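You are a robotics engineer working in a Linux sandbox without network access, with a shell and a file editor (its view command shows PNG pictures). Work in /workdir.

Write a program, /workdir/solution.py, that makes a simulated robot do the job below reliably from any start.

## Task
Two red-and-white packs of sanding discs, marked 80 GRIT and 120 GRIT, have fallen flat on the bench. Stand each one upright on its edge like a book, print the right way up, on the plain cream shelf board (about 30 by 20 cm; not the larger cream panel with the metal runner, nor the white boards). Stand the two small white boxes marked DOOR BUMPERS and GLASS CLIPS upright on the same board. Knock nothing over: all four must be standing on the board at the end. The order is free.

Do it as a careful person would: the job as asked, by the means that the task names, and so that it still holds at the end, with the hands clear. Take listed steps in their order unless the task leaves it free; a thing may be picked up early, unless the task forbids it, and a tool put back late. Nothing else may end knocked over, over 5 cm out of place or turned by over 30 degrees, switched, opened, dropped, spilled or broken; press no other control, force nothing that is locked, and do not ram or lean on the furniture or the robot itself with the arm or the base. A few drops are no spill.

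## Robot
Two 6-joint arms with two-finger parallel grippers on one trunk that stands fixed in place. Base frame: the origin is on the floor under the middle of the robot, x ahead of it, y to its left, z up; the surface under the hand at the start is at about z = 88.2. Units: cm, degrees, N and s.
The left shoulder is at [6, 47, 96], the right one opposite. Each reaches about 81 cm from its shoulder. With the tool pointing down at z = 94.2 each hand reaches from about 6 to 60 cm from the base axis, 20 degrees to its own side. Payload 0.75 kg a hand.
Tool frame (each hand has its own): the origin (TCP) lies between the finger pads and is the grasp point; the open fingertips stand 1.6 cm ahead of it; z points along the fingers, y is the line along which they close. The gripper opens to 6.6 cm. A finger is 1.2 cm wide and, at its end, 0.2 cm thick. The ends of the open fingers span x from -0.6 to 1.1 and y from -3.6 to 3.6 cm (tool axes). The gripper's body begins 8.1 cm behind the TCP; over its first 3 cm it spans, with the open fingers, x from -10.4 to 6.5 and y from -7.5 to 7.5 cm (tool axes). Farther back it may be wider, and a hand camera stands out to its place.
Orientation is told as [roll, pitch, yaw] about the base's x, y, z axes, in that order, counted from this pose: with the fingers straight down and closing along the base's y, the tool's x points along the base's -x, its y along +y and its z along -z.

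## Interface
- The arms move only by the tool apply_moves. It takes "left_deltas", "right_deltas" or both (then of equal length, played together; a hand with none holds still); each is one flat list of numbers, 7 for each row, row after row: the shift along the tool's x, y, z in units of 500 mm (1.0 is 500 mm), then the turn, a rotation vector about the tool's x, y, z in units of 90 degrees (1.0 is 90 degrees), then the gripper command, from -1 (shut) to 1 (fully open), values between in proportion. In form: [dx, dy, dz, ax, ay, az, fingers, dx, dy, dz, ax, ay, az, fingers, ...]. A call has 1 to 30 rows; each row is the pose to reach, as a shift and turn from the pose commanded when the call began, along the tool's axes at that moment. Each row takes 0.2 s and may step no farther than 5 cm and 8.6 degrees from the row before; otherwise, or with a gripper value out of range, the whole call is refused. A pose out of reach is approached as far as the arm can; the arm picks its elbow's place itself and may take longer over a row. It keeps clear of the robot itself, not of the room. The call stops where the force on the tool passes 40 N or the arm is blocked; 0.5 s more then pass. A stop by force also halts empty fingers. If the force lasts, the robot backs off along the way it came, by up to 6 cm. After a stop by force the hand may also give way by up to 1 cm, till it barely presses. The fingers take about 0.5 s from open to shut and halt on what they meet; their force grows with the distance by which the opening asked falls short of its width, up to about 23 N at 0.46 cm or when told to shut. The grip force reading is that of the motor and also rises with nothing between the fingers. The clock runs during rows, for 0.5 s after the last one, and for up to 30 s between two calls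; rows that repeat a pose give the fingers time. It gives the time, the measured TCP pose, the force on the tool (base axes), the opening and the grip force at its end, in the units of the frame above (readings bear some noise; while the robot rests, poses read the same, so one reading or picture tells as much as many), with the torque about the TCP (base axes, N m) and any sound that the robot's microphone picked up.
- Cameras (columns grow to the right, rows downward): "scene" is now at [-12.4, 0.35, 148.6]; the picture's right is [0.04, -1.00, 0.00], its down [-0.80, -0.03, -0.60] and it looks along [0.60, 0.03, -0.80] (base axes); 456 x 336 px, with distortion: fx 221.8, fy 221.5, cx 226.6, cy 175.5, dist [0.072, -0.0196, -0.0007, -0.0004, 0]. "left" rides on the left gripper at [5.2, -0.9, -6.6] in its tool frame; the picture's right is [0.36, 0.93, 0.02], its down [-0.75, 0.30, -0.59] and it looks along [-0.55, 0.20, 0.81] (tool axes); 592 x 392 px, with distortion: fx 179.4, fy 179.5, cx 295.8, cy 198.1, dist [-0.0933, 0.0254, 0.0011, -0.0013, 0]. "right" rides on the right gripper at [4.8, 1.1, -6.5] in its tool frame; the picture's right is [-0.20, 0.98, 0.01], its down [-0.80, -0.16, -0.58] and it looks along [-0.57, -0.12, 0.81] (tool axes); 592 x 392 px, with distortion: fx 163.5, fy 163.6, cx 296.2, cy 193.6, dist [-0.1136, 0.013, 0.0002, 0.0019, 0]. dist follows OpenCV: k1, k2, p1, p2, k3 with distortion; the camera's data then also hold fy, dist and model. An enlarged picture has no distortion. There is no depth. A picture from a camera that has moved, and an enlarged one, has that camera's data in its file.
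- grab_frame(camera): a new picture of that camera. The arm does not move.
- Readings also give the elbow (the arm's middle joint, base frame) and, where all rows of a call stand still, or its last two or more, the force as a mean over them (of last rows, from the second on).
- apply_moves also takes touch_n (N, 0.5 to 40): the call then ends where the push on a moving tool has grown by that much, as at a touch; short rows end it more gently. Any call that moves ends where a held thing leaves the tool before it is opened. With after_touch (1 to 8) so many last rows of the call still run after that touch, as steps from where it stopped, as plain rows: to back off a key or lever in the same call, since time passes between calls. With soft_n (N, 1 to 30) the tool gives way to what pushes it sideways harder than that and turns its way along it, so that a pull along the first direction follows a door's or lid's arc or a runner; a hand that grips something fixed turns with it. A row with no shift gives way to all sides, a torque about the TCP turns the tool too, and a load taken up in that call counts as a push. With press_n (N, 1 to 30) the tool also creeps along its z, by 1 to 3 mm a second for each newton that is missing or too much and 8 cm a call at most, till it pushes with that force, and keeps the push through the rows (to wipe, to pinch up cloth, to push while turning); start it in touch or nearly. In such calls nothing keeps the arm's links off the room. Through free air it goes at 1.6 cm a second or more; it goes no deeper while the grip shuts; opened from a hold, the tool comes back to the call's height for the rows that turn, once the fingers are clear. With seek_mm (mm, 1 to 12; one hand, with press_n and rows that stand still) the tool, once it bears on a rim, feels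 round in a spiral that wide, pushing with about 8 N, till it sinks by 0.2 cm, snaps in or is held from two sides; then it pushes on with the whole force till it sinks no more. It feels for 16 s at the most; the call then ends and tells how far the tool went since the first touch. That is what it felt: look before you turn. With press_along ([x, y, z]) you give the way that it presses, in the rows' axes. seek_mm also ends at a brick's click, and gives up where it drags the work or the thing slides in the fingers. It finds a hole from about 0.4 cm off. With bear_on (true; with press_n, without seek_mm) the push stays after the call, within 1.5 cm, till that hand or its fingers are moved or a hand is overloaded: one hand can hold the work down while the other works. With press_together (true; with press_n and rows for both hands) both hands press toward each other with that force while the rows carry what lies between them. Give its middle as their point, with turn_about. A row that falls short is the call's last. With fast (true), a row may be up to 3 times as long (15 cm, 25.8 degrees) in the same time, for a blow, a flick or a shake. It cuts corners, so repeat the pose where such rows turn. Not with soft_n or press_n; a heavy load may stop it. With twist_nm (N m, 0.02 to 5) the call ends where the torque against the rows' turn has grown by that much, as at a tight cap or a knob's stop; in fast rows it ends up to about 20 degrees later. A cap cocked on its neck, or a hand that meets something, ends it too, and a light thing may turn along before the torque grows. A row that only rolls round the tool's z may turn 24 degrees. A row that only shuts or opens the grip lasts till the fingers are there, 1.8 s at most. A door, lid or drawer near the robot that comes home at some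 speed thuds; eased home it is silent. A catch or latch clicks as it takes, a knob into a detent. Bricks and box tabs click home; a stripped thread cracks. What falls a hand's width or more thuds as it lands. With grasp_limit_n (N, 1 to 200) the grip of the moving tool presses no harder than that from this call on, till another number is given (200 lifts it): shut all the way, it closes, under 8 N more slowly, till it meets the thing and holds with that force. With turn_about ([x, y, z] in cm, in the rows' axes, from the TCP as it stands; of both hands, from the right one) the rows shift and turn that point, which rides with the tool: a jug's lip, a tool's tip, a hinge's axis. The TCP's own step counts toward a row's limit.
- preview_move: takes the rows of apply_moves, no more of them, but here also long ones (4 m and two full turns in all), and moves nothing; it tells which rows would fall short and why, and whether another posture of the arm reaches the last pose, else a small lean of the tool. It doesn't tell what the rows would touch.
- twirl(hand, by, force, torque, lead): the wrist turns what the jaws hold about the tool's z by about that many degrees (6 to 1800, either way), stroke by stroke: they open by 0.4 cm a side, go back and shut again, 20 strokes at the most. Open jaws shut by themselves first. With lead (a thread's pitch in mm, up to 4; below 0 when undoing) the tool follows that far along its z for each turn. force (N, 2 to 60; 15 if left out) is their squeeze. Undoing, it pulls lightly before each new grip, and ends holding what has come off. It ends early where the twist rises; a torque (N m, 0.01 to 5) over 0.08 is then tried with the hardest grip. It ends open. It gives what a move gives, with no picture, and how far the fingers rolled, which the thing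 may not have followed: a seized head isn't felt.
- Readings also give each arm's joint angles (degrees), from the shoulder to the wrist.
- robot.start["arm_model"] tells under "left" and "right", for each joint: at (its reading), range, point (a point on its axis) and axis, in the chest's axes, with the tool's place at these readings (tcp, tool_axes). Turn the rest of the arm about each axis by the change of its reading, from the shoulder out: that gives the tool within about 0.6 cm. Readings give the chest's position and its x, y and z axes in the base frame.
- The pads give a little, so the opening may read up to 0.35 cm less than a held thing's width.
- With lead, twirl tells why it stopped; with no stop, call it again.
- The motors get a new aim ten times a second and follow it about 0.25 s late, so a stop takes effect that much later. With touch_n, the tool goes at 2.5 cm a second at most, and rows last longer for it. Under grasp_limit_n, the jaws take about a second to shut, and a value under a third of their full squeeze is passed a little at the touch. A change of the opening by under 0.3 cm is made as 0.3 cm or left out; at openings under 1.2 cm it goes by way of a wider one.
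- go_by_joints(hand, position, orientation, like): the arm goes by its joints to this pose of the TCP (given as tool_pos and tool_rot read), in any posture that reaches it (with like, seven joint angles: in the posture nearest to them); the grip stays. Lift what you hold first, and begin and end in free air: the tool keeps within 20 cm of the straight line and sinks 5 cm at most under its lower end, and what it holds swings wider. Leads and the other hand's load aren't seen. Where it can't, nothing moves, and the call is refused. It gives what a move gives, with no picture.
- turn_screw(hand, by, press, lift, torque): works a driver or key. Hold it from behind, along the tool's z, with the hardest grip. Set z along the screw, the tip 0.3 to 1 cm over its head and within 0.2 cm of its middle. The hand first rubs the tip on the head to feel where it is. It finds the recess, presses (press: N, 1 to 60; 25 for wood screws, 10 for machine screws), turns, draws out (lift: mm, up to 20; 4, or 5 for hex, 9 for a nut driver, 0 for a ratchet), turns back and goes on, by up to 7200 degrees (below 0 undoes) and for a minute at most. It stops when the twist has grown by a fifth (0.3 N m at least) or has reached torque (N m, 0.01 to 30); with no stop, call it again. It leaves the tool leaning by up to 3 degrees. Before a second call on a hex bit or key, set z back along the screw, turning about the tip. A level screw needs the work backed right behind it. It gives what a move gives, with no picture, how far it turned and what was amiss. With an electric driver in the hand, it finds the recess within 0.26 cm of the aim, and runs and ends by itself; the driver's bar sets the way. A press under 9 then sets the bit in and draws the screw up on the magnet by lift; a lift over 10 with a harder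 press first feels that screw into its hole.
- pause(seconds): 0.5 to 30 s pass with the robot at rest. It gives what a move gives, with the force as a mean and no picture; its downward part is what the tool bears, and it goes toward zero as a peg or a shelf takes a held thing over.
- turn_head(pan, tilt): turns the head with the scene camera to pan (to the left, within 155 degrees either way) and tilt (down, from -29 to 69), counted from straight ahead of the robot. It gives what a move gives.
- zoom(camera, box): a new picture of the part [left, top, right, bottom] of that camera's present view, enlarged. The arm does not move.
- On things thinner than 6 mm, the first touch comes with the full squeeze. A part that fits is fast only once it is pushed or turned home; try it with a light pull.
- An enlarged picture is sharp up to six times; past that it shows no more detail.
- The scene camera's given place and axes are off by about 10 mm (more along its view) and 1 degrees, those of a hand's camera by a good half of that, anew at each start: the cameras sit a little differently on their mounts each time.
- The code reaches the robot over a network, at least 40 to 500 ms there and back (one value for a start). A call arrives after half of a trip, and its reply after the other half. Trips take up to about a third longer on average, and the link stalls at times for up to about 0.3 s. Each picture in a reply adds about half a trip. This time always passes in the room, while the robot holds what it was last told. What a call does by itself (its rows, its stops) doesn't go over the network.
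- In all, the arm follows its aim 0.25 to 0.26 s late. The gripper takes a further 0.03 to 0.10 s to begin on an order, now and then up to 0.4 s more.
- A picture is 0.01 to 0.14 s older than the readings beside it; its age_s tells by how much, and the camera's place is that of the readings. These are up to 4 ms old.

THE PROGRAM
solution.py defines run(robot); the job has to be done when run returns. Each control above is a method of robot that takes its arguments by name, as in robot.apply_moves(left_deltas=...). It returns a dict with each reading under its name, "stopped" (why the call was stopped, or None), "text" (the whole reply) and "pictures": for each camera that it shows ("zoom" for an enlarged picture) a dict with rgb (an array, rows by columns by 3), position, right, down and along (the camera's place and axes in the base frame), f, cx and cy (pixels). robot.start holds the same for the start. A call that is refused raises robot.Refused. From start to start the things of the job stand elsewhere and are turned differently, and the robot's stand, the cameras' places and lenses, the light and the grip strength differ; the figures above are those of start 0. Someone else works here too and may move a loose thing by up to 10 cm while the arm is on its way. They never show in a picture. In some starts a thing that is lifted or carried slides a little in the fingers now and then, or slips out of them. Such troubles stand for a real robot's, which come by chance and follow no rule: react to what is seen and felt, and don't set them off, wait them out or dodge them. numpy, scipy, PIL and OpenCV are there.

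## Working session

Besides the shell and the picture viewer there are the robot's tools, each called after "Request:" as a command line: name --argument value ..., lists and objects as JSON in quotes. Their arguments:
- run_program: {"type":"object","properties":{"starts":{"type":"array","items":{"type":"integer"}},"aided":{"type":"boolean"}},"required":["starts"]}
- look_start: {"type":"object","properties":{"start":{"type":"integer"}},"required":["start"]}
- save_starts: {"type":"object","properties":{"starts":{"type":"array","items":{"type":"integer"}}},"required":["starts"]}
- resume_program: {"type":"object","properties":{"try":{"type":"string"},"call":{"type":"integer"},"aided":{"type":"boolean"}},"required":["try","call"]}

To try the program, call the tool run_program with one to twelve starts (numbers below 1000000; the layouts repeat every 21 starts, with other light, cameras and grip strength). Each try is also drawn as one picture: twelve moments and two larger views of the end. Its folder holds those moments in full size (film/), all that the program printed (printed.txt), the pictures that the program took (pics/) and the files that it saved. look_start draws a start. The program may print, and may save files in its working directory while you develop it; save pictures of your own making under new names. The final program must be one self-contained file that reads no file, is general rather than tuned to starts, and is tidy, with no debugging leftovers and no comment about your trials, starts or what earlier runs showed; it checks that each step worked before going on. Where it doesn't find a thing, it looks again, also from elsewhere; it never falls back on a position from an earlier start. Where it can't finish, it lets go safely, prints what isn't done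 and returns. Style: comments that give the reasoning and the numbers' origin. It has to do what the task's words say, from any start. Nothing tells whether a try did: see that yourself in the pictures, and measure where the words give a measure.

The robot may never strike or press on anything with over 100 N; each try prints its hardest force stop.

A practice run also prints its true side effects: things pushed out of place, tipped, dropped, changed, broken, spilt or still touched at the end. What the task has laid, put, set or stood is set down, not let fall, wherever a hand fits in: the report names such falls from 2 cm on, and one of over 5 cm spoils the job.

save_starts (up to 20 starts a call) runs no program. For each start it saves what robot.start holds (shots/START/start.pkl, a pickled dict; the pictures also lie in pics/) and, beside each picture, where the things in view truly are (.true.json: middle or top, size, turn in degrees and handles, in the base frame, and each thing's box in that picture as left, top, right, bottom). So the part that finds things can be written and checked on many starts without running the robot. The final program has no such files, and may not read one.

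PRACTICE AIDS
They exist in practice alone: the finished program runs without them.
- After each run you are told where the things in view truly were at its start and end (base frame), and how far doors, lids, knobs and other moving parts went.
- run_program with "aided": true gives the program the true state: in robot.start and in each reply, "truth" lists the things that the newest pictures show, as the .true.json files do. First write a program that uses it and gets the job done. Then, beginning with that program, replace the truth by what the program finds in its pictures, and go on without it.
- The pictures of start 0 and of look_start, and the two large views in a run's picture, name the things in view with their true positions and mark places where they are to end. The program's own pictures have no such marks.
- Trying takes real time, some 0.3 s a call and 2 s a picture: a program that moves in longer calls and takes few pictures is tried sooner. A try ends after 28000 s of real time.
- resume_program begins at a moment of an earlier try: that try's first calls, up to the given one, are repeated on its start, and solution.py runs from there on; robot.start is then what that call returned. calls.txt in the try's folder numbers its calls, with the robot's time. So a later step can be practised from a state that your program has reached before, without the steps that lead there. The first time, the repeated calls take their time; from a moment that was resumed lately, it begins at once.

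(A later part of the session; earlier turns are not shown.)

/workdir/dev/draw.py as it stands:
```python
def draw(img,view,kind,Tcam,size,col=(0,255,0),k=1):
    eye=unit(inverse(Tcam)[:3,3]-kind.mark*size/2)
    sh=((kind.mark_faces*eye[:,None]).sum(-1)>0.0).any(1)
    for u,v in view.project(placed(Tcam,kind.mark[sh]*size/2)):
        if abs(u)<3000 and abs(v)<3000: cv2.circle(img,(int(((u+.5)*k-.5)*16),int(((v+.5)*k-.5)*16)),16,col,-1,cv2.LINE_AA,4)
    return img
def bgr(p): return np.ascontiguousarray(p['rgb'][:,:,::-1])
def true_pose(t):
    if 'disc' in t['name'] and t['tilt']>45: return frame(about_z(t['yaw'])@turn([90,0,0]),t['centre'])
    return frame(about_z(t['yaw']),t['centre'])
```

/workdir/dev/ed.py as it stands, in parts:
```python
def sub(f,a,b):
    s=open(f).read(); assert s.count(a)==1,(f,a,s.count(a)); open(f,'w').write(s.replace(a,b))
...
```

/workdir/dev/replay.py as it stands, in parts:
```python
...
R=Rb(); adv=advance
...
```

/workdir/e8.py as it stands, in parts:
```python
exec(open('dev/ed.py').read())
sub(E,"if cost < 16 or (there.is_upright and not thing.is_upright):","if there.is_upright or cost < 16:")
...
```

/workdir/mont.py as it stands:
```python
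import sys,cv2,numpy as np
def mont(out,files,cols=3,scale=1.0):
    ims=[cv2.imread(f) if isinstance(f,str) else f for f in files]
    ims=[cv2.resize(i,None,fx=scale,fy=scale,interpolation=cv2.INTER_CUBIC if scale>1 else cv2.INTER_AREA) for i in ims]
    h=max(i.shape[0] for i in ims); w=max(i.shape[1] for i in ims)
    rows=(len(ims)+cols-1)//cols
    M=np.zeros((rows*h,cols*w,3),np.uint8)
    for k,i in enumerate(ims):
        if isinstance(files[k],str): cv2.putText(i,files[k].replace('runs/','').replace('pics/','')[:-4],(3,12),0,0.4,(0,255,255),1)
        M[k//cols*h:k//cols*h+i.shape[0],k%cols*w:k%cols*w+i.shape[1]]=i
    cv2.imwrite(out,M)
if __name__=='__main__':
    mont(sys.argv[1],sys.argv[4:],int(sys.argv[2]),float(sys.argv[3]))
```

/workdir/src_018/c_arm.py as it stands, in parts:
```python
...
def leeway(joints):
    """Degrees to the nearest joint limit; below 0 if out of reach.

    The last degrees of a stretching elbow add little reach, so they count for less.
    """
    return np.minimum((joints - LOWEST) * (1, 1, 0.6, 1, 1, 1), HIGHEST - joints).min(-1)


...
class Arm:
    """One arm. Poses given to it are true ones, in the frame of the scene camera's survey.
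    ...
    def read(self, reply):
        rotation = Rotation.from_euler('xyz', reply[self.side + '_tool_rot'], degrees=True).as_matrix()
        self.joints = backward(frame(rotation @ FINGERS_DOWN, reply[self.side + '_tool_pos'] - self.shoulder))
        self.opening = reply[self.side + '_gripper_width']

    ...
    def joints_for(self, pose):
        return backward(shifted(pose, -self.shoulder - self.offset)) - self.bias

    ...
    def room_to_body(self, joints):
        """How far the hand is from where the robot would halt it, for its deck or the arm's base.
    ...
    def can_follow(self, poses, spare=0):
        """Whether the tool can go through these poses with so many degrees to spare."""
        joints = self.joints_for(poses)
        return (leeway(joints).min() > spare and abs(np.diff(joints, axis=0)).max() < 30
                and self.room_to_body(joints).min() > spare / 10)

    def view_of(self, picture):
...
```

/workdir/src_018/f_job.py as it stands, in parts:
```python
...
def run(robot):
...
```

```bash
cd /workdir && cat src/e_plan.py
```

```text
# ----------------------------------------------------------------------------------------------
# Planning. Only a carton's thickness fits between the fingers, so it is always held by its front
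# and back. One that lies flat has to stick out over the bench's edge for that. Grasps, places
# and ways are chosen by costs, where 1 is a slight drawback and 10 a real risk.
# ----------------------------------------------------------------------------------------------

CARRY = 2.8                         # over the board; under 5 cm over the bench, should the thing slip out
OVER_FLAT, OVER_ALL = 4.0, 18.0     # over a lying pack and over a standing one, if there is no way round


def room(points, obstacles):
    """The least distance of each set of points from the obstacles."""
    return np.min([obstacle.distance(points).min(-1) for obstacle in obstacles], axis=0)


def strain(arm, *poses):
    """The cost of working near the end of the arm's reach."""
    spare = np.min([leeway(arm.joints_for(pose)) for pose in poses], axis=0)
    return np.where(spare > 2, 6 * ramp(spare, 16, 2) ** 2, np.inf)


def near_tools(bench, points):
    """The cost of bringing each set of points near a power tool, whose body juts 4.5 cm beyond its foot."""
    return 12 * ramp(bench.tools.query(points[..., :2], distance_upper_bound=10)[0].min(-1), 10, 4) ** 2


def tool_at(rotation, tip):
    return frame(rotation, tip - rotation @ TIP)


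def backed(pose, cm):
    """The tool drawn back along its fingers."""
    return shifted(pose, -np.asarray(cm)[..., None] * pose[..., :3, 2])


def hover(pose):
    """From just before a thing to where the hand's camera sees its inked top.

    The camera sits on the tool's x side and looks across the fingers. From underneath it would see
    little but the room, so a hand that slants by more than 45 degrees that way is tipped down.
    """
    excess = np.maximum(np.degrees(np.arcsin(-0.999 * pose[..., 2, 0])) - 45, 0)
    return shifted(backed(pose, excess / 6) @ frame(about(Y, excess), np.zeros(3)), (-2, 0, 4.5))


def way_out(hold, size):
    """How far the tool has to draw back from a hold to have its fingertips 1 cm off the carton."""
    tip, way = placed(hold, TIP[None])[..., 0, :], hold[..., :3, 2]
    return ((size / 2 + 1 + tip * np.sign(way)) / np.maximum(abs(way), 1e-6))[..., ::2].min(-1)


@lru_cache(None)
def holds_of(arm, size):
    """Poses of the tool on a carton, in the carton's frame; their costs, and their directions."""
    depths = size[2] / 2 - np.array([1.6, 2.4, 3.2, 4, 5])
    x, z, slant, roll = grid(np.linspace(-1, 1, 9) * (size[0] / 2 - 1.6), np.r_[depths, -depths],
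                             np.arange(-175, 176, 7), (0, 180)).T
    holds = tool_at(about(Y, 180 - slant) @ about(UP, roll), np.c_[x, 0 * x, z])
    clear = room(placed(holds, np.vstack(arm.hand_parts(0)[2:])), [Thing(None, size, np.eye(4))]) > 1
    # A deep hold has some length to spare if the carton slides; one over its middle doesn't twist.
    depth = np.minimum(size[0] / 2 - abs(x) + 0.8, size[2] / 2 - abs(z))
    costs = (5 - depth) ** 2 / 4 + (x / 2.5) ** 2 + (slant / 45) ** 2 + 3 * (z < 0)
    return holds[clear], costs[clear], (slant + 2 * roll)[clear]


class Grasp:
    """The open fingers go round a thing at `entry`. Once held, it is at `start`, the tool at start @ hold.

    A `second` grasp is one that can be had only after the thing has been stood up.
    """

    def __init__(self, arm, hold, entry, start, cost, second=False):
        self.arm, self.hold, self.entry, self.start, self.cost, self.second = arm, hold, entry, start, cost, second


def tipped(bench, thing, angle):
    """A flat carton's pose with its free end raised, and the tool's shift from there to the entry.

    The hand is too thick to come level over the robot's deck. So it comes in at this angle, and
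    its lower finger raises the carton to the same angle before the fingers shut.
    """
    ends = np.vstack([side * (thing.pose[:3, :3] * thing.size / 2).T[::2] for side in (1, -1)])
    end = ends[(unit(ends) @ bench.outward).argmax()]
    under = thing.middle - thing.size[1] / 2 * UP
    tip = turned(np.eye(4), angle * unit(np.cross(end, UP)), under - end)
    slack = (FULL_OPENING - thing.size[1]) / 2      # two thirds of the lower finger's go to the upper
    return tip @ thing.pose, under + end - placed(tip, (under + end)[None])[0] + 0.67 * slack * tip[:3, 2]


def grasps_of(bench, thing, obstacles):
    """The best grasp from each direction in which an arm can take the thing, best first."""
    best = {}
    for arm, angle in product(bench.arms, (4, 12, 19, 26) if thing.lies_flat else (0,)):
        holds, costs, directions = holds_of(arm, tuple(thing.size))
        start, sink = tipped(bench, thing, angle) if angle else (thing.pose, np.zeros(3))
        entry = shifted(start @ holds, sink)
        before = backed(entry, way_out(holds, thing.size))
        lifted = shifted(start @ holds, (bench.shelf + CARRY - thing.bottom) * UP)
        costs = costs + (angle / 22) ** 2 + strain(arm, entry, before, hover(before), lifted)
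        left = np.flatnonzero(np.isfinite(costs))
        fingers = placed(entry[left], arm.hand[:2 * len(FINGER)])
        left = left[(room(fingers, [bench.top]) > 0.6) & (room(fingers, [thing]) > 0.3)]
        poses = np.array([entry[left], before[left]])
        body = arm.room_to_body(arm.joints_for(poses)).min(0)
        hand = room(placed(poses, arm.hand), obstacles[1:]).min(0)
        under = room(placed(poses[0], arm.hand[2 * len(FINGER):]), [bench.top])
        costs[left] += (5 * ramp(np.minimum(hand, under), 3, 0.7) ** 2 + 3 * ramp(body, 1.3, 0.3) ** 2
                        + near_tools(bench, placed(poses, arm.hand[::3])).max(0))
        for i in left[(np.minimum(hand, under) > 0.7) & (body > 0.3)]:
            key = arm.side, directions[i]
            if key not in best or costs[i] < best[key].cost:
                best[key] = Grasp(arm, holds[i], entry[i], start, costs[i])
    return sorted(best.values(), key=lambda grasp: grasp.cost)[:60]


def with_second_grasps(bench, thing, grasps):
    """A thing's grasps, and those that it would offer once stood up where it is, edge-on to the nearer arm."""
    if thing.is_upright or not grasps:
        return grasps
    middle = thing.middle - max(bench.overhang(thing.middle) + 8, 0) * bench.outward
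    way = min((middle - arm.shoulder for arm in bench.arms), key=np.linalg.norm)
    there = thing.at(bench.at_rest(np.array([[*middle[:2], heading(way)]]), UPRIGHT, thing.size)[0])
    return grasps + [Grasp(grasp.arm, grasp.hold, grasp.entry, grasp.start, grasps[0].cost + 5 + grasp.cost, True)
                     for grasp in grasps_of(bench, there, bench.obstacles(thing))]


def carrying_costs(thing, grasps, places, others):
    """The cost of bringing a thing by each of these grasps to each of these places, among other cartons."""
    free = np.min([other.separation(thing.at(places)) for other in others], axis=0, initial=9) > 1
    costs = np.full((len(grasps), len(places)), np.inf)
    for grasp, row in zip(grasps, costs):
        arm, hold = grasp.arm, grasp.hold
        left = free & (leeway(arm.joints_for(places @ hold)) > 2)
        if not left.any():
            continue
        tool = places[left] @ hold
        # Where the straight way takes a joint past its stop, there is a long way round at best.
        midway = arm.joints_for(shifted(blend(grasp.start, places[left], 0.5), CARRY * UP) @ hold)
        swing = (abs(midway - arm.joints_for(grasp.entry)) + abs(arm.joints_for(tool) - midway)).max(1)
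        row[left] = (grasp.cost + swing / 150 + 3 * ramp(swing, 180, 300) + 3 * (leeway(midway) < 2)
                     + strain(arm, tool, shifted(tool, CARRY * UP), backed(tool, way_out(hold, thing.size))))
        for other in others:
            hand = room(placed(tool, arm.hand[::3]), [other])
            row[left] += np.where(hand > 1.2, 3 * ramp(hand, 3, 1.2) ** 2, np.inf)
    return costs


class Choices:
    """The places on the board where a thing could stand, with the cost of each by each grasp."""

    def __init__(self, bench, thing, grasps, staying):
        spots = grid(np.arange(-12, 12.1, 1.2), np.arange(-7.2, 7.3, 1.2), np.arange(0, 360, 15))
        places = bench.board.pose @ resting(spots, UPRIGHT, thing.size, BOARD.size[2] / 2)
        margin = bench.margin(thing.at(places))
        places, spots, margin = places[margin > 1.2], spots[margin > 1.2], margin[margin > 1.2]
        carrying = carrying_costs(thing, grasps, places, staying)
        # A place that no grasp reaches may yet be reached from elsewhere, so it is dear but not barred.
        every = np.vstack([carrying, np.full(len(places), 30)])
        holds = np.array([grasp.hold for grasp in grasps] + [tool_at(FINGERS_DOWN, 2 * UP)])
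        self.thing, self.places, self.tools = thing, places, places @ holds[every.argmin(0)]
        # Well inside the rim, square to it, on the side from which the thing comes, and clear of what stays.
        own = (4 * ramp(margin, 3.2, 1) ** 2 + 0.4 * (spots[:, 2] % 90 > 0)
               + 0.06 * np.linalg.norm(places[:, :3, 3] - thing.middle, axis=1)
               + sum(self.crowding(other) for other in staying))
        self.costs, self.least = own + carrying, own + every.min(0)

    def crowding(self, other, place=slice(None)):
        """The cost of each place, or of one, for another thing's being near it, the way there or the hand."""
        there = self.thing.at(self.places[place])
        way, aside = (there.middle - self.thing.middle)[..., :2], (other.middle - self.thing.middle)[..., :2]
        share = np.clip((way * aside).sum(-1) / ((way * way).sum(-1) + 1e-6), 0, 1)
        barred = ramp(np.linalg.norm(aside - share[..., None] * way, axis=-1), 8, 3)
        space = other.separation(there)
        hand = np.min([other.separation(block.at(self.tools[place] @ block.pose)) for block in HAND_BLOCKS], axis=0)
        return (12 * ramp(space, 5, 0) ** 2 + 100 * ramp(space, 1.3, -5) + 3 * barred
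                + 12 * ramp(hand, 2.6, 0.2) ** 2)


def arrange(choices):
    """What each place for the first thing costs the things that follow it.

    From many beginnings, each thing in turn takes the place that is best for it.
    """
    own = [choice.least for choice in choices]

    @lru_cache(None)
    def crowding(i, j, place):
        """The cost of each place of thing i, with thing j at that place. The later of the two is hindered."""
        if j < i:
            return choices[i].crowding(choices[j].thing.at(choices[j].places[place]))
        return choices[j].crowding(choices[i].thing.at(choices[i].places), place)

    def attempt():
        picks = [RANDOM.choice(np.flatnonzero(costs < costs.min() + 5)) for costs in own]
        for _ in range(3):
            total = 0
            for i in RANDOM.permutation(len(picks)):
                shared = sum((crowding(i, j, pick) for j, pick in enumerate(picks) if j != i), 0 * own[i])
                picks[i] = (own[i] + shared).argmin()
                total += own[i][picks[i]] + shared[picks[i]] / 2
        return total, picks

    _, picks = min(attempt() for _ in range(40))
    return sum(crowding(0, j, pick) for j, pick in enumerate(picks) if j)


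def find_way(bench, arm, thing, hold, goal, obstacles):
    """Poses of a thing from where it is to the goal, all as low as the goal; None if there are none.

    The way is straight, or leads by one or two stops at which the thing is as level as at the goal.
    What is carried from the bench's edge may first go inward, just as it is.
    """
    floor = thing.at(goal).bottom
    start = shifted(thing.pose, (floor - thing.bottom) * UP)
    way_there, slid = (goal - start)[:3, 3], thing.at(goal).lies_flat
    # Stops lie well over the bench, and short of the tools and fittings at its back.
    nearest, furthest = max(-7, bench.overhang(goal[:3, 3])), max(start[0, 3], goal[0, 3]) + 3
    # What is nearer than 2 cm at either end may stay that near.
    needs = [min(2.0, other.separation(thing.at(np.array([start, goal]))).min() - 0.3) for other in obstacles]

    def stop(share):
        point = start[:3, 3] + share * way_there + RANDOM.normal(size=3) * RANDOM.uniform(2, 10)
        point -= max(bench.overhang(point) - nearest, 0) * bench.outward
        yaw = RANDOM.normal() * RANDOM.choice((0, 30, 120)) * (not slid)    # what is slid can't be turned
        return frame(about(UP, yaw) @ goal[:3, :3], (min(point[0], furthest), point[1], goal[2, 3]))

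    def length(stops):
        # A stretch counts more while the thing isn't yet upright, and where a slip would take it off the bench.
        poses = np.array([start, *stops, goal])
        cm, degrees = gap(poses[:-1], poses[1:])
        tilted = poses[:-1, 2, :3] @ goal[2, :3] < 0.9
        risk = 1.5 * ramp(bench.overhang(poses[:, :3, 3]), -8, -2) * (not slid)
        return (cm + degrees / 8) @ (1 + risk[:-1] + risk[1:]) + cm @ tilted

    routes = [[]] + [[stop(share) for share in np.sort(RANDOM.random(1 + k % 2))] for k in range(400)]
    inward = bench.overhang(thing.middle) + 7
    if inward > 1 and not slid:
        routes += [[shifted(start, -inward * bench.outward), *stops] for stops in routes[:200]]
    for stops in sorted(routes, key=length)[:2 * len(routes) // 3]:
        poses = sweep(start, *stops, goal)
        poses = shifted(poses, np.outer(floor - thing.at(poses).bottom, UP))
        if (all(other.separation(thing.at(poses)).min() > need for other, need in zip(obstacles, needs))
                and arm.can_follow(poses @ hold, 2)
                and room(placed(poses @ hold, arm.hand), obstacles).min() > 0.7):
            return poses
    return None


def cheapest_way(bench, thing, grasps, places, costs):
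    """The cheapest of these grasps and places between which there is a way; None if there is none.

    Gives the grasp, and the thing's poses from there to just over the place.
    """
    obstacles = bench.obstacles(thing)
    for height in CARRY, OVER_FLAT, OVER_ALL:
        left = costs.copy()
        for _ in range(min(40, np.isfinite(left).sum())):
            g, p = np.unravel_index(left.argmin(), left.shape)
            grasp, place = grasps[g], places[p]
            leaving = backed(place @ grasp.hold, np.linspace(0, way_out(grasp.hold, thing.size), 4))
            if room(placed(leaving, grasp.arm.hand), obstacles).min() > 1.2:
                way = find_way(bench, grasp.arm, thing.at(grasp.start), grasp.hold,
                               shifted(place, height * UP), obstacles)
                if way is not None:
                    return grasp, np.concatenate([way, sweep(way[-1], shifted(place, CARRY * UP))[2:]])
            # What is much like this choice would likely fail in the same way.
            alike = gap(place, places)[0] < 3
            left += 0.7 * alike
            left[g] += 0.3 + 2 * alike
            left[g, p] = np.inf
    return None


def plan_standing_nearby(bench, thing, grasps):
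    """A grasp and a way that stand a thing about where it is, ready for a new hold; None if there are none.

    It is stood upright, or else on its side if it can be turned upright from there.
    """
    obstacles, grasps = bench.obstacles(thing), [grasp for grasp in grasps if not grasp.second]
    spots = grid(np.arange(-9, 10, 3), np.arange(-9, 10, 3), np.arange(0, 360, 15)) + thing.middle * (1, 1, 0)
    rests = [UPRIGHT] if thing.is_upright else [UPRIGHT, ON_SIDE, ON_SIDE.T]
    there = thing.at(np.vstack([bench.at_rest(spots, rest, thing.size) for rest in rests]))
    level = (bench.board.separation(there) > 1.5) | (bench.margin(there) > 1.2)
    places = there.pose[level & (bench.overhang(there.corners).max(1) < -3) & (bench.overhang(there.middle) < -6)]
    # Only the spot that it covers is known to be bare, so the nearer the better. Unturned, it gains nothing.
    cm, degrees = gap(thing.pose, places)
    costs = carrying_costs(thing, grasps, places, obstacles[2:]) + np.where(degrees > 25, 0.4 * cm, np.inf)
    least, onward = costs.min(0, initial=np.inf), np.full(len(places), np.inf)
    while np.isfinite(least).any() and np.isfinite(onward).sum() < 8:
        p = least.argmin()
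        there = thing.at(places[p])
        cost = Choices(bench, there, grasps_of(bench, there, obstacles), obstacles[2:]).costs.min(initial=30)
        if there.is_upright or cost < 16:
            onward[p] = cost
        least[gap(there.pose, places)[1] < 25] = np.inf      # the next to be weighed is turned otherwise
    return cheapest_way(bench, thing, grasps, places, costs + onward)


def plan_placing(bench, queue):
    """The cheapest grasp of a thing, and its way to just over a place on the board; None if there are none.

    `queue` maps that thing, and then those that follow it, to their grasps. A thing that is hard
    to bring to the board upright in one go is stood nearby, to be taken again.
    """
    (thing, grasps), *later = queue.items()
    staying = [other for other in bench.things if other not in queue]
    choices = [Choices(bench, *entry, staying) for entry in queue.items()]
    places, costs = choices[0].places, choices[0].costs + arrange(choices)
    for other, _ in later:
        costs[:, other.separation(thing.at(places)) < 1] = np.inf
    direct, indirect = np.split(costs, [sum(not grasp.second for grasp in grasps)])
    easy = np.where(direct < indirect.min(initial=np.inf), direct, np.inf)
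    plan = cheapest_way(bench, thing, grasps, places, easy)
    if plan is None and len(indirect):
        plan = plan_standing_nearby(bench, thing, grasps) or cheapest_way(bench, thing, grasps, places, direct)
    return plan


def plan_move(bench, queue):
    """The queue, headed by the carton to be moved next; that carton's grasp and its way.

    If the first in the queue finds no place, one that stands on the board already makes room for it.
    """
    (thing, grasps), *_ = queue.items()
    plan = plan_placing(bench, queue)
    if plan:
        return queue, *plan
    standing = [other for other in bench.things if bench.stands_on_board(other)]

    @lru_cache(None)
    def cost_without(gone):
        staying = [other for other in standing if other is not gone]
        return Choices(bench, thing, grasps, staying).costs.min(initial=np.inf)

    for other in sorted((other for other in standing if cost_without(other) < np.inf), key=cost_without):
        longer = {other: grasps_of(bench, other, bench.obstacles(other)), **queue}
        plan = plan_placing(bench, longer)
        if plan and abs(other.at(plan[1][-1]).corners - other.corners)[:, :2].max() > 1.5:
            return longer, *plan
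    plan = plan_standing_nearby(bench, thing, grasps)
    if plan is None:
        raise Trouble('there is no way to bring it onto the board')
    return queue, *plan


class Shove:
    """A way for an arm's fingertips that moves a thing to where it is easier to take, by these grasps."""

    def __init__(self, arm, way, grasps, cost):
        self.arm, self.way, self.grasps, self.cost = arm, way, grasps, cost


def sliding_way(bench, thing, goal):
    """An arm, and the way of its open fingertips as they bear on a flat carton and draw it to the goal."""
    # They bear behind its middle, so that it can't see-saw over the bench's edge.
    spot = thing.middle + thing.size[1] / 2 * UP - 0.13 * thing.size[0] * bench.outward
    yaw, slant = grid(np.arange(0, 360, 15), np.arange(-45, 46, 15)).T
    tools = tool_at(about(UP, heading(bench.outward) + yaw) @ about(Y, 180 - slant), spot)
    holds = inverse(thing.pose) @ tools
    costs = np.array([strain(arm, tools, hover(shifted(tools, UP)), goal @ holds) + (slant / 20) ** 2
                      + abs(np.sin(np.radians(yaw))) + abs(arm.joints_for(tools)[:, 5]) / 200
                      + 20 * ramp(room(placed(tools, arm.hand), bench.obstacles(thing)), 2, 0.7)
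                      for arm in bench.arms])
    for k in np.argsort(costs, axis=None)[:min(6, np.isfinite(costs).sum())]:
        arm, i = bench.arms[k // len(holds)], k % len(holds)
        way = find_way(bench, arm, thing, holds[i], goal, bench.obstacles(thing))
        if way is not None:
            return arm, shifted(tools[i], (way[:, :3, 3] - thing.middle) * (1, 1, 0))
    return None


def plan_sliding(bench, thing):
    """The best shove that draws a flat carton part way over the bench's edge; None if there is none."""
    obstacles, along = bench.obstacles(thing), np.cross(UP, bench.outward)
    face, top = np.sign(thing.pose[2, 1]) * UP, unit(thing.pose[:3, 2] * (1, 1, 0))
    foothold = 0.2 * thing.size[0]      # how far its middle stays inside the edge
    nearest = thing.middle - (bench.overhang(thing.middle) + foothold) * bench.outward
    nearest = frame(np.column_stack([np.cross(face, top), face, top]),
                    np.r_[nearest[:2], bench.level + thing.size[1] / 2])
    best = None
    for shift in sorted(np.arange(-45, 46, 3), key=abs):
        there, effort = thing.at(shifted(nearest, shift * along)), 0.8 + 0.12 * abs(shift)
        if best and best.cost < effort + 1.2:
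            break
        if abs(there.middle[1]) < 45 and min(other.separation(there) for other in obstacles[1:]) > 1:
            grasps = grasps_of(bench, there, obstacles)
            if grasps and (best is None or effort + grasps[0].cost < best.cost):
                sliding = sliding_way(bench, thing, there.pose)
                if sliding:
                    best = Shove(*sliding, grasps, effort + grasps[0].cost)
    return best


def plan_turning(bench, thing):
    """The best shove that turns a standing carton; None if there is none.

    Far out, the hand has to slant along the arm, and so can't take a carton that faces it squarely.
    Pushed low down near one end, the carton turns about its other end and doesn't tip.
    """
    obstacles, shoves = bench.obstacles(thing), []
    for away, end, angle in product((thing.pose[:3, 1], -thing.pose[:3, 1]), (-1, 1), (20, 35)):
        aside = end * np.cross(away, UP)
        half = abs(aside @ thing.pose[:3, :3]) @ thing.size / 2
        spot = thing.middle + (half - 1.3) * aside - thing.size[1] / 2 * away
        spot[2] = thing.bottom + 0.9 * thing.size[1]
        swing = turned(np.eye(4), end * angle * UP, thing.middle - 0.8 * half * aside)
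        there, push = thing.at(swing @ thing.pose), placed(swing, spot[None])[0] - spot
        if any(other.separation(there) < min(1.5, other.separation(thing) - 0.1) for other in obstacles[1:]):
            continue
        grasps = grasps_of(bench, there, obstacles)
        for arm, yaw, slant in product(bench.arms, range(-45, 46, 15), (30, 45, 56, 66)):
            tool = tool_at(about(UP, heading(push) + yaw) @ about(Y, 180 - slant), spot)
            ends = shifted(tool, np.array([-1.8 * unit(push), push]))
            hand = placed(ends, np.vstack(arm.hand_parts(0)))
            cost = (2 + angle / 35 + (grasps[0].cost if grasps else 15) + (yaw / 45) ** 2
                    + strain(arm, *ends, hover(ends[0])) + near_tools(bench, hand).max())
            if (np.isfinite(cost) and room(hand, obstacles).min() > 1
                    and room(hand[0], [thing]) > 0.8 and room(hand[1], [there]) > -0.6):
                shoves.append(Shove(arm, sweep(*ends), grasps, cost))
    return min(shoves, key=lambda shove: shove.cost, default=None)
```

```bash
cd /workdir && cat dev/st.py; cat dev/replay.py | head -70; python3 dev/replay.py src_018 018_start92 140 2>&1 | tail -3; ls states | tail -5
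```

```text
import pickle,sys,glob,time
exec(''.join(open(f).read() for f in sorted(glob.glob('/workdir/src/[a-z]_*.py'))))
np.set_printoptions(precision=1,suppress=True,linewidth=200)
def load(name):
    d=pickle.load(open(f'/workdir/states/{name}.pkl','rb')); K={k.name:k for k in (PACK,BOX,BOARD)}
    th=lambda t:Thing(K.get(t[0]),t[1],t[2])
    B=Bench.__new__(Bench); B.__dict__.update(d); B.things=[th(t) for t in d['things']]; B.board=th(d['board']); B.top=th(d['top']); B.tools=cKDTree(d['tools'])
    B.arms=[]
    for a in d['arms']:
        A=Arm.__new__(Arm); A.__dict__.update(a); B.arms.append(A)
    return B
def desc(g): 
    d=g.hold[:3,2]; return f"{g.arm.side[0]} slant {np.degrees(np.arctan2(d[0],-d[2])):.0f} x{g.hold[0,0]:+.0f} tip {placed(g.hold,TIP[None])[0,::2]} pitch {np.degrees(np.arcsin(np.clip(g.start[2,2],-1,1))):.0f} cost {g.cost:.1f}"
# replays a recorded run with the source in a folder; pickles the bench at each advance()
import pickle,sys,glob,time
src,run_,upto=sys.argv[1],sys.argv[2],int(sys.argv[3])
exec(''.join(open(f).read() for f in sorted(glob.glob(f'/workdir/{src}/[a-z]_*.py'))))
start,calls=pickle.load(open(f'/workdir/runs/{run_}/calls.pkl','rb'))[:2]
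class Rb:
    Refused=type('Refused',(Exception,),{})
    def __init__(s): s.start=start; s.k=0
    def __getattr__(s,n):
        def f(**k):
            c=calls[s.k]; s.k+=1
            assert c['name']==n,(s.k,n,c['name'])
            if s.k>upto: sys.exit()
            return c['reply']
        return f
R=Rb(); adv=advance
def dump(B):
    th=lambda t:(t.kind.name if t.kind else None,t.size,t.pose)
    return dict(things=[th(t) for t in B.things],board=th(B.board),top=th(B.top),level=B.level,shelf=B.shelf,edge=B.edge,outward=B.outward,tools=B.tools.data,
      arms=[{k:v for k,v in a.__dict__.items() if k!='robot'} for a in B.arms])
def advance(B,todo,*a):
    pickle.dump(dump(B),open(f'/workdir/states/{run_}_{R.k}.pkl','wb')); print('state',R.k,flush=True); adv(B,todo,*a)
run(R)
    assert c['name']==n,(s.k,n,c['name'])
           ^^^^^^^^^^^^
AssertionError: (142, 'apply_moves', 'zoom')
x3_9_15.pkl
x4_13_15.pkl
x7_0_0.pkl
x7_13_13.pkl
x8_8_11.pkl
```

View /workdir/runs/018_start89/film.png

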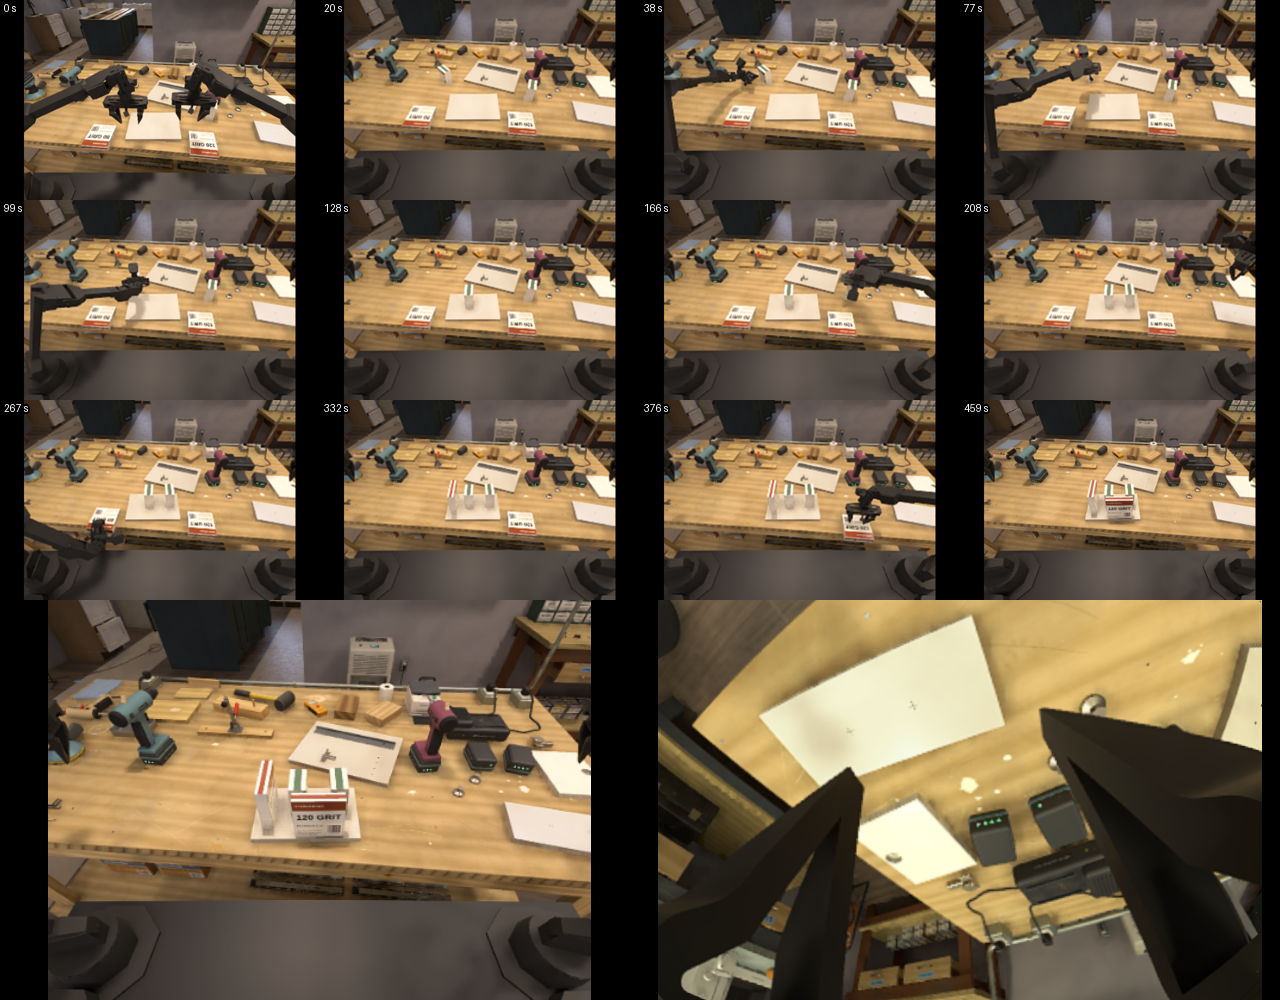

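```bash
cd /workdir && sed -e 's/^run(R)$//' dev/replay.py > /tmp/rp.py && cat >> /tmp/rp.py <<'E'
np.set_printoptions(precision=2,suppress=True,linewidth=200)
mv=Arm.move
def move(self,poses,pace,**o):
    if not self.can_follow(poses,-1):
        j=self.joints_for(poses); print(R.k,j,leeway(j),self.room_to_body(j),sep='\n'); import os; sys.stdout.flush(); os._exit(0)
    mv(self,poses,pace,**o)
Arm.move=move
run(R)
E
python3 /tmp/rp.py src_018 018_start92 150 2>&1 | tail -50 | cut -c1-250
```

```text
state 12
state 30
state 68
state 110
state 127
140
[[  80.27   56.89   63.8  -130.24   37.01   52.05]
 [  80.24   55.51   64.   -129.08   36.22   50.62]
 [  80.22   54.19   64.07 -127.8    35.41   49.07]
 [  80.19   52.93   64.03 -126.38   34.58   47.37]
 [  80.17   51.73   63.88 -124.83   33.75   45.51]]
[12.11 13.2  13.24 13.22 13.13]
[-0.13  0.94  2.16  3.25  4.34]
```

```bash
cd /workdir && python3 - <<'E'
exec(open('dev/ed.py').read())
sub(C,'''        """Whether the tool can go through these poses with so many degrees to spare."""
        joints = self.joints_for(poses)
        return (leeway(joints).min() > spare and abs(np.diff(joints, axis=0)).max() < 30
                and self.room_to_body(joints).min() > spare / 10)
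''','''        """Whether the tool can go through these poses with so many degrees, and as many mm, to spare.

        An arm that has less to spare as it stands needs no more than that, so it can always get away.
        """
        joints = np.vstack([self.joints, self.joints_for(poses)])
        now, *ahead = np.minimum(leeway(joints), 10 * self.room_to_body(joints))
        return min(ahead) > min(spare, now - 1) and abs(np.diff(joints[1:], axis=0)).max() < 30
''')
E
cat src/a_geometry.py src/d_bench.py
```

```text
"""Stands two packs of sanding discs and two small boxes upright on the shelf board.

The scene camera finds the board, the bench's front edge and the four cartons. The boxes stand
already, and are carried over. A pack lies flat and is too wide for the gripper, so it is first
drawn part way over the bench's edge, taken by its front and back, and swung upright on the way.
The hand's camera guides each grasp, both cameras watch what is held, and each carton is lowered
till the board bears it. The job is done when the scene camera shows all four upright on the board.
"""

from collections import Counter
from contextlib import suppress
from copy import copy
from functools import lru_cache
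from itertools import product

import cv2
import numpy as np
from scipy.optimize import least_squares
from scipy.spatial import cKDTree
from scipy.spatial.transform import Rotation

# ----------------------------------------------------------------------------------------------
# Geometry. Poses are 4 x 4 matrices; lengths are in cm and angles in degrees throughout.
# ----------------------------------------------------------------------------------------------

X, Y, UP = np.eye(3)


def unit(v):
    return v / np.maximum(np.linalg.norm(v, axis=-1, keepdims=True), 1e-9)


def ramp(value, zero, one):
    """0 at `zero`, 1 at `one`, linear between: a soft threshold."""
    return np.clip((value - zero) / (one - zero), 0, 1)


def turn(vector):
    """Rotation matrix (or matrices) of a rotation vector."""
    return Rotation.from_rotvec(np.array(vector, float), degrees=True).as_matrix()


def turn_vector(matrix):
    return Rotation.from_matrix(matrix).as_rotvec(degrees=True)


def about(axis, angle):
    """Rotation matrices about one axis, for an angle or an array of them."""
    cross, angle = np.cross(np.eye(3), axis), np.radians(angle)[..., None, None]
    return np.eye(3) + np.sin(angle) * cross + (1 - np.cos(angle)) * (cross @ cross)


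def heading(v):
    return np.degrees(np.arctan2(v[1], v[0]))


def frame(rotation, position):
    pose = np.zeros(np.broadcast_shapes(np.shape(rotation)[:-2], np.shape(position)[:-1]) + (4, 4))
    pose[..., :3, :3], pose[..., :3, 3], pose[..., 3, 3] = rotation, position, 1
    return pose


def inverse(pose):
    back = np.swapaxes(pose[..., :3, :3], -1, -2)
    return frame(back, -(back @ pose[..., :3, 3:])[..., 0])


def shifted(pose, by):
    return frame(pose[..., :3, :3], pose[..., :3, 3] + by)


def turned(pose, vector, pivot):
    """The pose turned by a rotation vector about a point."""
    rotation = turn(vector)
    return frame(rotation, pivot - rotation @ pivot) @ pose


def varied(pose, x, axes):
    """The pose shifted by x[:3] along the axes of another pose, and turned by x[3:6] about them."""
    return axes @ frame(turn(x[..., 3:6]), x[..., :3]) @ inverse(axes) @ pose


def placed(pose, points):
    """Points given in the pose's own frame (of one pose or of many), in the outer frame."""
    return points @ np.swapaxes(pose[..., :3, :3], -1, -2) + pose[..., None, :3, 3]


def gap(a, b):
    """Distance and angle between two poses."""
    step = inverse(a) @ b
    return np.linalg.norm(step[..., :3, 3], axis=-1), np.linalg.norm(turn_vector(step[..., :3, :3]), axis=-1)


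def blend(a, b, share):
    """The pose that share of the way from a to b."""
    step = inverse(a) @ b
    return a @ frame(turn(share * turn_vector(step[..., :3, :3])), share * step[..., :3, 3])


def sweep(*poses):
    """Poses along straight lines through these, at most 1.5 cm and 5 degrees apart."""
    steps = [poses[0][None]]
    for a, b in zip(poses, poses[1:]):
        cm, degrees = gap(a, b)
        steps.append(blend(a, b, np.linspace(0, 1, int(max(cm / 1.5, degrees / 5)) + 2)[1:, None]))
    return np.concatenate(steps)


def grid(*axes):
    return np.stack(np.meshgrid(*axes, indexing='ij'), -1).reshape(-1, len(axes)).astype(float)


CORNERS = grid((-1, 1), (-1, 1), (-1, 1))


class Thing:
    """A block. Its own x, y and z lie along its width, its thickness and its print's way up."""

    def __init__(self, kind, size, pose):
        self.kind, self.size, self.pose = kind, np.array(size, float), pose

    def at(self, pose):
        return Thing(self.kind, self.size, pose)

    @property
    def middle(self):
        return self.pose[..., :3, 3]

    @property
    def corners(self):
        return placed(self.pose, CORNERS * self.size / 2)

    @property
    def bottom(self):
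        return self.corners[..., 2].min(-1)

    @property
    def is_upright(self):
        return self.pose[2, 2] > 0.99

    @property
    def lies_flat(self):
        return abs(self.pose[2, 1]) > 0.7

    def distance(self, points):
        """Of the points from its surface; below 0 inside."""
        beyond = abs(placed(inverse(self.pose), points)) - self.size / 2
        return np.linalg.norm(np.maximum(beyond, 0), axis=-1) + np.minimum(beyond.max(-1), 0)

    def separation(self, other):
        """The widest gap between it and another block, along the faces' normals."""
        def beyond_faces(a, b):
            pose = inverse(a.pose) @ b.pose
            return (abs(pose[..., :3, 3]) - abs(pose[..., :3, :3]) @ b.size / 2 - a.size / 2).max(-1)

        return np.maximum(beyond_faces(self, other), beyond_faces(other, self))


# ----------------------------------------------------------------------------------------------
# The bench, as the scene camera sees it.
# ----------------------------------------------------------------------------------------------

# The ways in which a carton can rest.
RESTS = UPRIGHT, FLAT, ON_SIDE, ON_HEAD = np.eye(3), turn(90 * X), turn(90 * Y), turn(180 * X)


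def resting(spots, rest, size, level):
    """The pose of a block that rests on a level at (x, y, yaw); of one such spot or of many."""
    height = level + abs(rest[2]) @ np.transpose(size) / 2
    return frame(about(UP, spots[..., 2]) @ rest, spots[..., :3] * (1, 1, 0) + np.multiply.outer(height, UP))


class Bench:
    """The board, the bench's height and front edge, the tools that stand on it, and the cartons."""

    def __init__(self, robot, arms):
        self.robot, self.arms = robot, arms
        self.correction, self.white, self.whole = np.eye(4), None, None
        self.board = self.level = self.shelf = self.edge = self.outward = self.top = self.tools = None
        self.things = []        # the cartons whose places are known
        self.missing = [Thing(kind, kind.size, None) for kind in (PACK, PACK, BOX, BOX)]

    def survey(self):
        """Looks at the board and each carton, and searches for whatever isn't where it was.

        Tells whether the board and the bench's edge are known.
        """
        board_seen = self.board is not None and self.follow(self.board)
        self.missing += [thing for thing in self.things if not self.follow(thing)]
        self.things = [thing for thing in self.things if thing not in self.missing]
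        for pan, tilt in ((0, 48), (18, 48), (-18, 48), (0, 38), (0, 56)):
            if board_seen and self.top and not self.missing:
                break
            self.face(pan, tilt)
            overview = self.overview()
            board_seen = board_seen or self.find_board(overview)
            if board_seen and (self.top or self.find_edge(overview)):
                for thing in list(self.missing):
                    if self.find(thing, overview):
                        self.missing.remove(thing)
                        self.things.append(thing)
                self.find_tools()
        return board_seen and self.top is not None

    def face(self, pan, tilt):
        self.robot.turn_head(pan=pan, tilt=tilt)
        self.whole = self.view_of(self.robot.grab_frame(camera='scene')['pictures']['scene'])

    def view_of(self, picture):
        view = View(picture, camera_pose(picture) @ self.correction, self.white)
        self.white = view.white
        for arm in self.arms:
            for part in arm.parts():
                view.hide(part)
        return view

    def close_up(self, point, radius):
        """An enlarged picture that shows so many cm round a point."""
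        rows, columns = self.whole.clear.shape
        depth = placed(inverse(self.whole.pose), point[None])[0, 2]
        half = min(self.whole.focal[1] * radius / depth, rows / 2 - 1) * np.array([columns / rows, 1])
        centre = np.clip(self.whole.pixels(point[None])[0], half, (columns, rows) - half - 1)
        box = [int(n) for n in (*centre - half, *centre + half)]
        return self.view_of(self.robot.zoom(camera='scene', box=box)['pictures']['zoom'])

    def overview(self):
        """All of the bench that the arms reach."""
        return self.close_up(self.whole.on_level([self.whole.centre], 88)[0], 45)

    def find_board(self, overview):
        """Finds the board. The first time, its known size gives the camera's tilt and the bench's height."""
        level = self.level or 88
        sigma = (5, 5, 10, 0.01, 0.01, 0.01) if self.level else (5, 5, 10, 1.5, 1, 1)

        def rough_score(spots):
            poses = inverse(overview.pose) @ resting(spots, UPRIGHT, BOARD.size, level)
            return colour_score(overview, BOARD, BOARD.size, poses)

        def camera(x):
            return turned(view.pose, (x[4], x[5], 0), view.pose[:3, 3])

        def model(x):
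            return inverse(camera(x)) @ resting(x, UPRIGHT, BOARD.size, x[3]), BOARD.size

        spots = grid(np.arange(25, 70, 2.5), np.arange(-35, 36, 2.5), np.arange(0, 180, 15))
        for _ in range(3):
            spot, _ = search(rough_score, spots, (1.5, 1.5, 8))
            view = self.close_up(np.r_[spot[:2], level], 19)
            for thing in self.things:
                view.hide(thing.corners)
            guess = np.r_[spot, level, 0, 0]
            x, support = best_of(fit_block(view, BOARD, model, guess, guess, sigma) for _ in range(4))
            # The larger panel fits only as a board that is much nearer than the bench can be.
            if support > 0.75 and abs(x[3] - level) < 6 and abs(x[4:]).max() < 3.5:
                self.correction = self.correction @ inverse(view.pose) @ camera(x)
                self.whole.pose = overview.pose = camera(x)
                self.level, self.shelf = x[3], x[3] + BOARD.size[2]
                self.board = Thing(BOARD, BOARD.size, resting(x, UPRIGHT, BOARD.size, x[3]))
                return True
            spots = spots[np.linalg.norm(spots[:, :2] - spot[:2], axis=1) > 12]
        return False

    def find_edge(self, overview):
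        """The front edge is the line where the lit top gives way to the shaded front."""
        along = np.arange(-50, 50, 1.0)
        lit = ramp(overview.light, -0.95, -0.35)        # the front's light is -0.9, the top's -0.4

        def step(lines):
            points = np.stack(np.broadcast_arrays(lines[:, :1] + lines[:, 1:] * along, along, self.level), -1)

            def at(image, cm):
                return sample(image, overview.pixels(points + cm * X))

            bare = at(overview.clear, -1) * (1 - at(overview.bright, 1))     # not a carton's or the board's edge
            return (bare * (at(lit, 0.35) - at(lit, -0.35) + at(lit, 1.5) - at(lit, -1.5)) / 2).mean(1)

        lines = grid(np.arange(10, self.board.corners[:, 0].min() + 4, 0.5), np.arange(-0.25, 0.25, 0.0125))
        (x, slope), contrast = search(step, lines, (0.3, 0.007))
        if contrast > 0.15:
            self.edge, self.outward = np.array([x, 0, self.level]), unit(np.array([-1, slope, 0]))
            self.top = Thing(None, (100, 300, 20), frame(about(UP, heading(self.outward)),
                                                         self.edge - 50 * self.outward - 10 * UP))
        return self.top is not None

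    def overhang(self, points):
        return (points - self.edge) @ self.outward

    def find_tools(self):
        """The spots of the bench that show dark, as the power tools' feet do. Shadows are lighter."""
        view = self.whole.without(thing.corners for thing in self.things)
        dark = (cv2.medianBlur(view.light, 5) < -1.15) * view.clear
        spots = grid(np.arange(20, 95), np.arange(-80, 81), (self.level,))
        self.tools = cKDTree(spots[(sample(dark, view.pixels(spots)) > 0.5) & (self.overhang(spots) < -8), :2])

    def at_rest(self, spots, rest, sizes):
        """Poses of a carton at these spots: on the bench, on the board, or aslant on the board's rim."""
        poses, axes = resting(spots, rest, sizes, self.level), self.board.pose[:3, :2]
        aside = (poses[:, :3, 3] - self.board.middle) @ axes
        extent = (abs(axes.T @ poses[:, :3, :3]) * np.reshape(sizes, (-1, 1, 3))).sum(-1) / 2
        beyond = (abs(aside) - BOARD.size[:2] / 2) / extent     # 0: its middle on the rim; 1: clear of it
        rim = np.eye(2)[beyond.argmax(1)]
        beyond, extent = beyond.max(1), (extent * rim).sum(1)
        overlaps = self.board.separation(Thing(None, np.reshape(sizes, (-1, 3)).mean(0), poses)) < -0.2
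        rise = BOARD.size[2] * overlaps / (1 + np.maximum(beyond, 0))
        slope = np.degrees(np.minimum(rise / extent, 0.35)) * (beyond > 0)
        tilt = turn(slope[:, None] * np.cross(UP, np.sign(aside) * rim @ axes.T))
        return frame(tilt @ poses[:, :3, :3], poses[:, :3, 3] + rise[:, None] * UP)

    def expect_at_rest(self, thing):
        """Takes a carton that has left the fingers to rest where it was, on the face that was lowest."""
        rest = max((rest @ about(UP, angle) for rest in RESTS for angle in (0, 180)),
                   key=lambda rest: rest[2] @ thing.pose[2, :3])
        spot = np.r_[thing.middle[:2], heading(thing.pose[:3, :3] @ rest[0])]
        thing.pose = self.at_rest(spot[None], rest, thing.size)[0]

    def rough_place(self, view, thing, rest):
        """The pose of a carton that best suits the ink in view, and its score."""
        kind, size = thing.kind, thing.size
        ink = np.argwhere(cv2.blur(view.ink[kind.ink] * view.clear, (2, 2)) > 0.5)[:, ::-1]
        ground = view.on_level(ink, self.level + size[2] / 2) if len(ink) else np.zeros((0, 3))
        ink = ink[(ground[:, 0] < 92) & (abs(ground[:, 1]) < 65) & (self.overhang(ground) < 16)]
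        if len(ink) < 5:
            return None, -1.0

        # Each guess (x, y, yaw, scale) lays some inked spot of the carton on some inked pixel.
        # Pixels in a large patch are drawn less often, so that a small patch gets its turn too.
        cells = ink // 16 @ (1, 1000)
        _, cell, count = np.unique(cells, return_inverse=True, return_counts=True)
        pixels = RANDOM.choice(ink, 3000, p=count[cell] ** -0.5 / (count[cell] ** -0.5).sum())
        spots = np.c_[np.zeros((3000, 2)), RANDOM.uniform(0, 360, 3000), np.ones(3000)]
        inked = RANDOM.choice(kind.spot[kind.spot_ink], 3000) * size / 2
        inked = placed(resting(spots, rest, size, self.level + 0.9), inked[:, None])[:, 0]
        spots[:, :2] = (view.on_level(pixels, inked[:, 2]) - inked)[:, :2]

        def score(spots):
            sizes = spots[:, 3:] * size
            poses = self.at_rest(spots, rest, sizes)
            overlap = sum(ramp(other.separation(thing.at(poses)), -0.5, -2.5) for other in self.things)
            return (colour_score(view, kind, sizes, inverse(view.pose) @ poses)
                    - 10 * (spots[:, 3] - 1) ** 2 - overlap)

        spot, best = search(score, spots, (1, 1, 8, 0.02 if thing.pose is None else 0))
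        return self.at_rest(spot[None], rest, size)[0], best

    def exact_place(self, view, thing, rest):
        """The carton as it rests so in this view, and the fit's support. A new one is also measured."""
        def model(x):
            size = thing.size * (1 + x[6] + x[7:])
            pose = shifted(varied(rough, x, axes), abs(rest[2]) @ (size - thing.size) / 2 * UP)
            return inverse(view.pose) @ pose, size

        rough, score = self.rough_place(view.without_ink_of(self.things), thing, rest)
        if score < 0.6:
            return None, 0.0
        view, axes = view.looking_past(self.things, thing.at(rough)), frame(UPRIGHT, rough[:3, 3])
        # Sizes vary by some percent, mostly all together; a pack's thickness varies by itself.
        loose = np.array([0.06, 0.01, 0.05 if thing.kind is PACK else 0.01, 0.01])
        loose *= 1 if thing.pose is None else 0.01
        sigma = np.r_[self.freedom(thing.at(rough)) * (3, 3, 1, 1, 1, 2.5), loose]
        x, support = fit_block(view, thing.kind, model, np.zeros(10), np.zeros(10), sigma)
        pose, size = model(x)
        looks_right = colour_score(view, thing.kind, size, pose[None])[0] > 1.05
        return Thing(thing.kind, size, view.pose @ pose), support * looks_right

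    def find(self, thing, overview):
        """Searches the whole bench for a carton; tells whether it was found."""
        overview = overview.without_ink_of(self.things)
        for _ in range(4):
            rough, score = best_of((self.rough_place(overview, thing, rest) for rest in RESTS), 2)
            if score < 0.6:
                break
            view = self.close_up(rough[:3, 3], 14)
            found, support = best_of((self.exact_place(view, thing, rest) for rest in RESTS), 1)
            if support > 0.72:
                thing.pose, thing.size = found.pose, found.size
                return True
            overview.hide(thing.at(rough).corners)
        return False

    def freedom(self, thing):
        """How far a thing at rest may be from where it is believed to be; more if it is on the board's rim."""
        inside = (BOARD.size / 2 - abs(placed(inverse(self.board.pose), thing.middle[None])))[0, :2].min()
        aslant = inside < 1 and self.board.separation(thing) < 0.3
        return np.array([1, 1, 0.4, 4, 4, 4] if aslant else [1, 1, 0.02, 0.1, 0.1, 4])

    def look_at(self, thing, sigma=None, axes=None):
        """The pose of a thing that is near where it is believed to be; None if it isn't seen there."""
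        if sigma is None:
            sigma, axes = self.freedom(thing), frame(UPRIGHT, thing.middle)
        view = self.close_up(thing.middle, 19 if thing is self.board else 13)
        pose, support = fit_near(view.looking_past(self.things, thing), thing, sigma, axes)
        return pose if support > 0.65 else None

    def follow(self, thing):
        """Brings a thing's pose up to date; tells whether it is still about there."""
        pose = self.look_at(thing)
        if pose is not None:
            thing.pose = pose
        return pose is not None

    def board_has_moved(self):
        before = self.board.corners
        if not self.follow(self.board):
            self.find_board(self.overview())
        return self.board.distance(before).max() > 0.8

    def margin(self, thing):
        """How far inside the board's rim a thing is."""
        corners = placed(inverse(self.board.pose), thing.corners)
        return (self.board.size / 2 - abs(corners))[..., :2].min((-1, -2))

    def stands_on_board(self, thing):
        return thing.is_upright and abs(thing.bottom - self.shelf) < 0.9 and self.margin(thing) > 0

    def obstacles(self, thing):
        return [self.top, self.board] + [other for other in self.things if other is not thing]
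```

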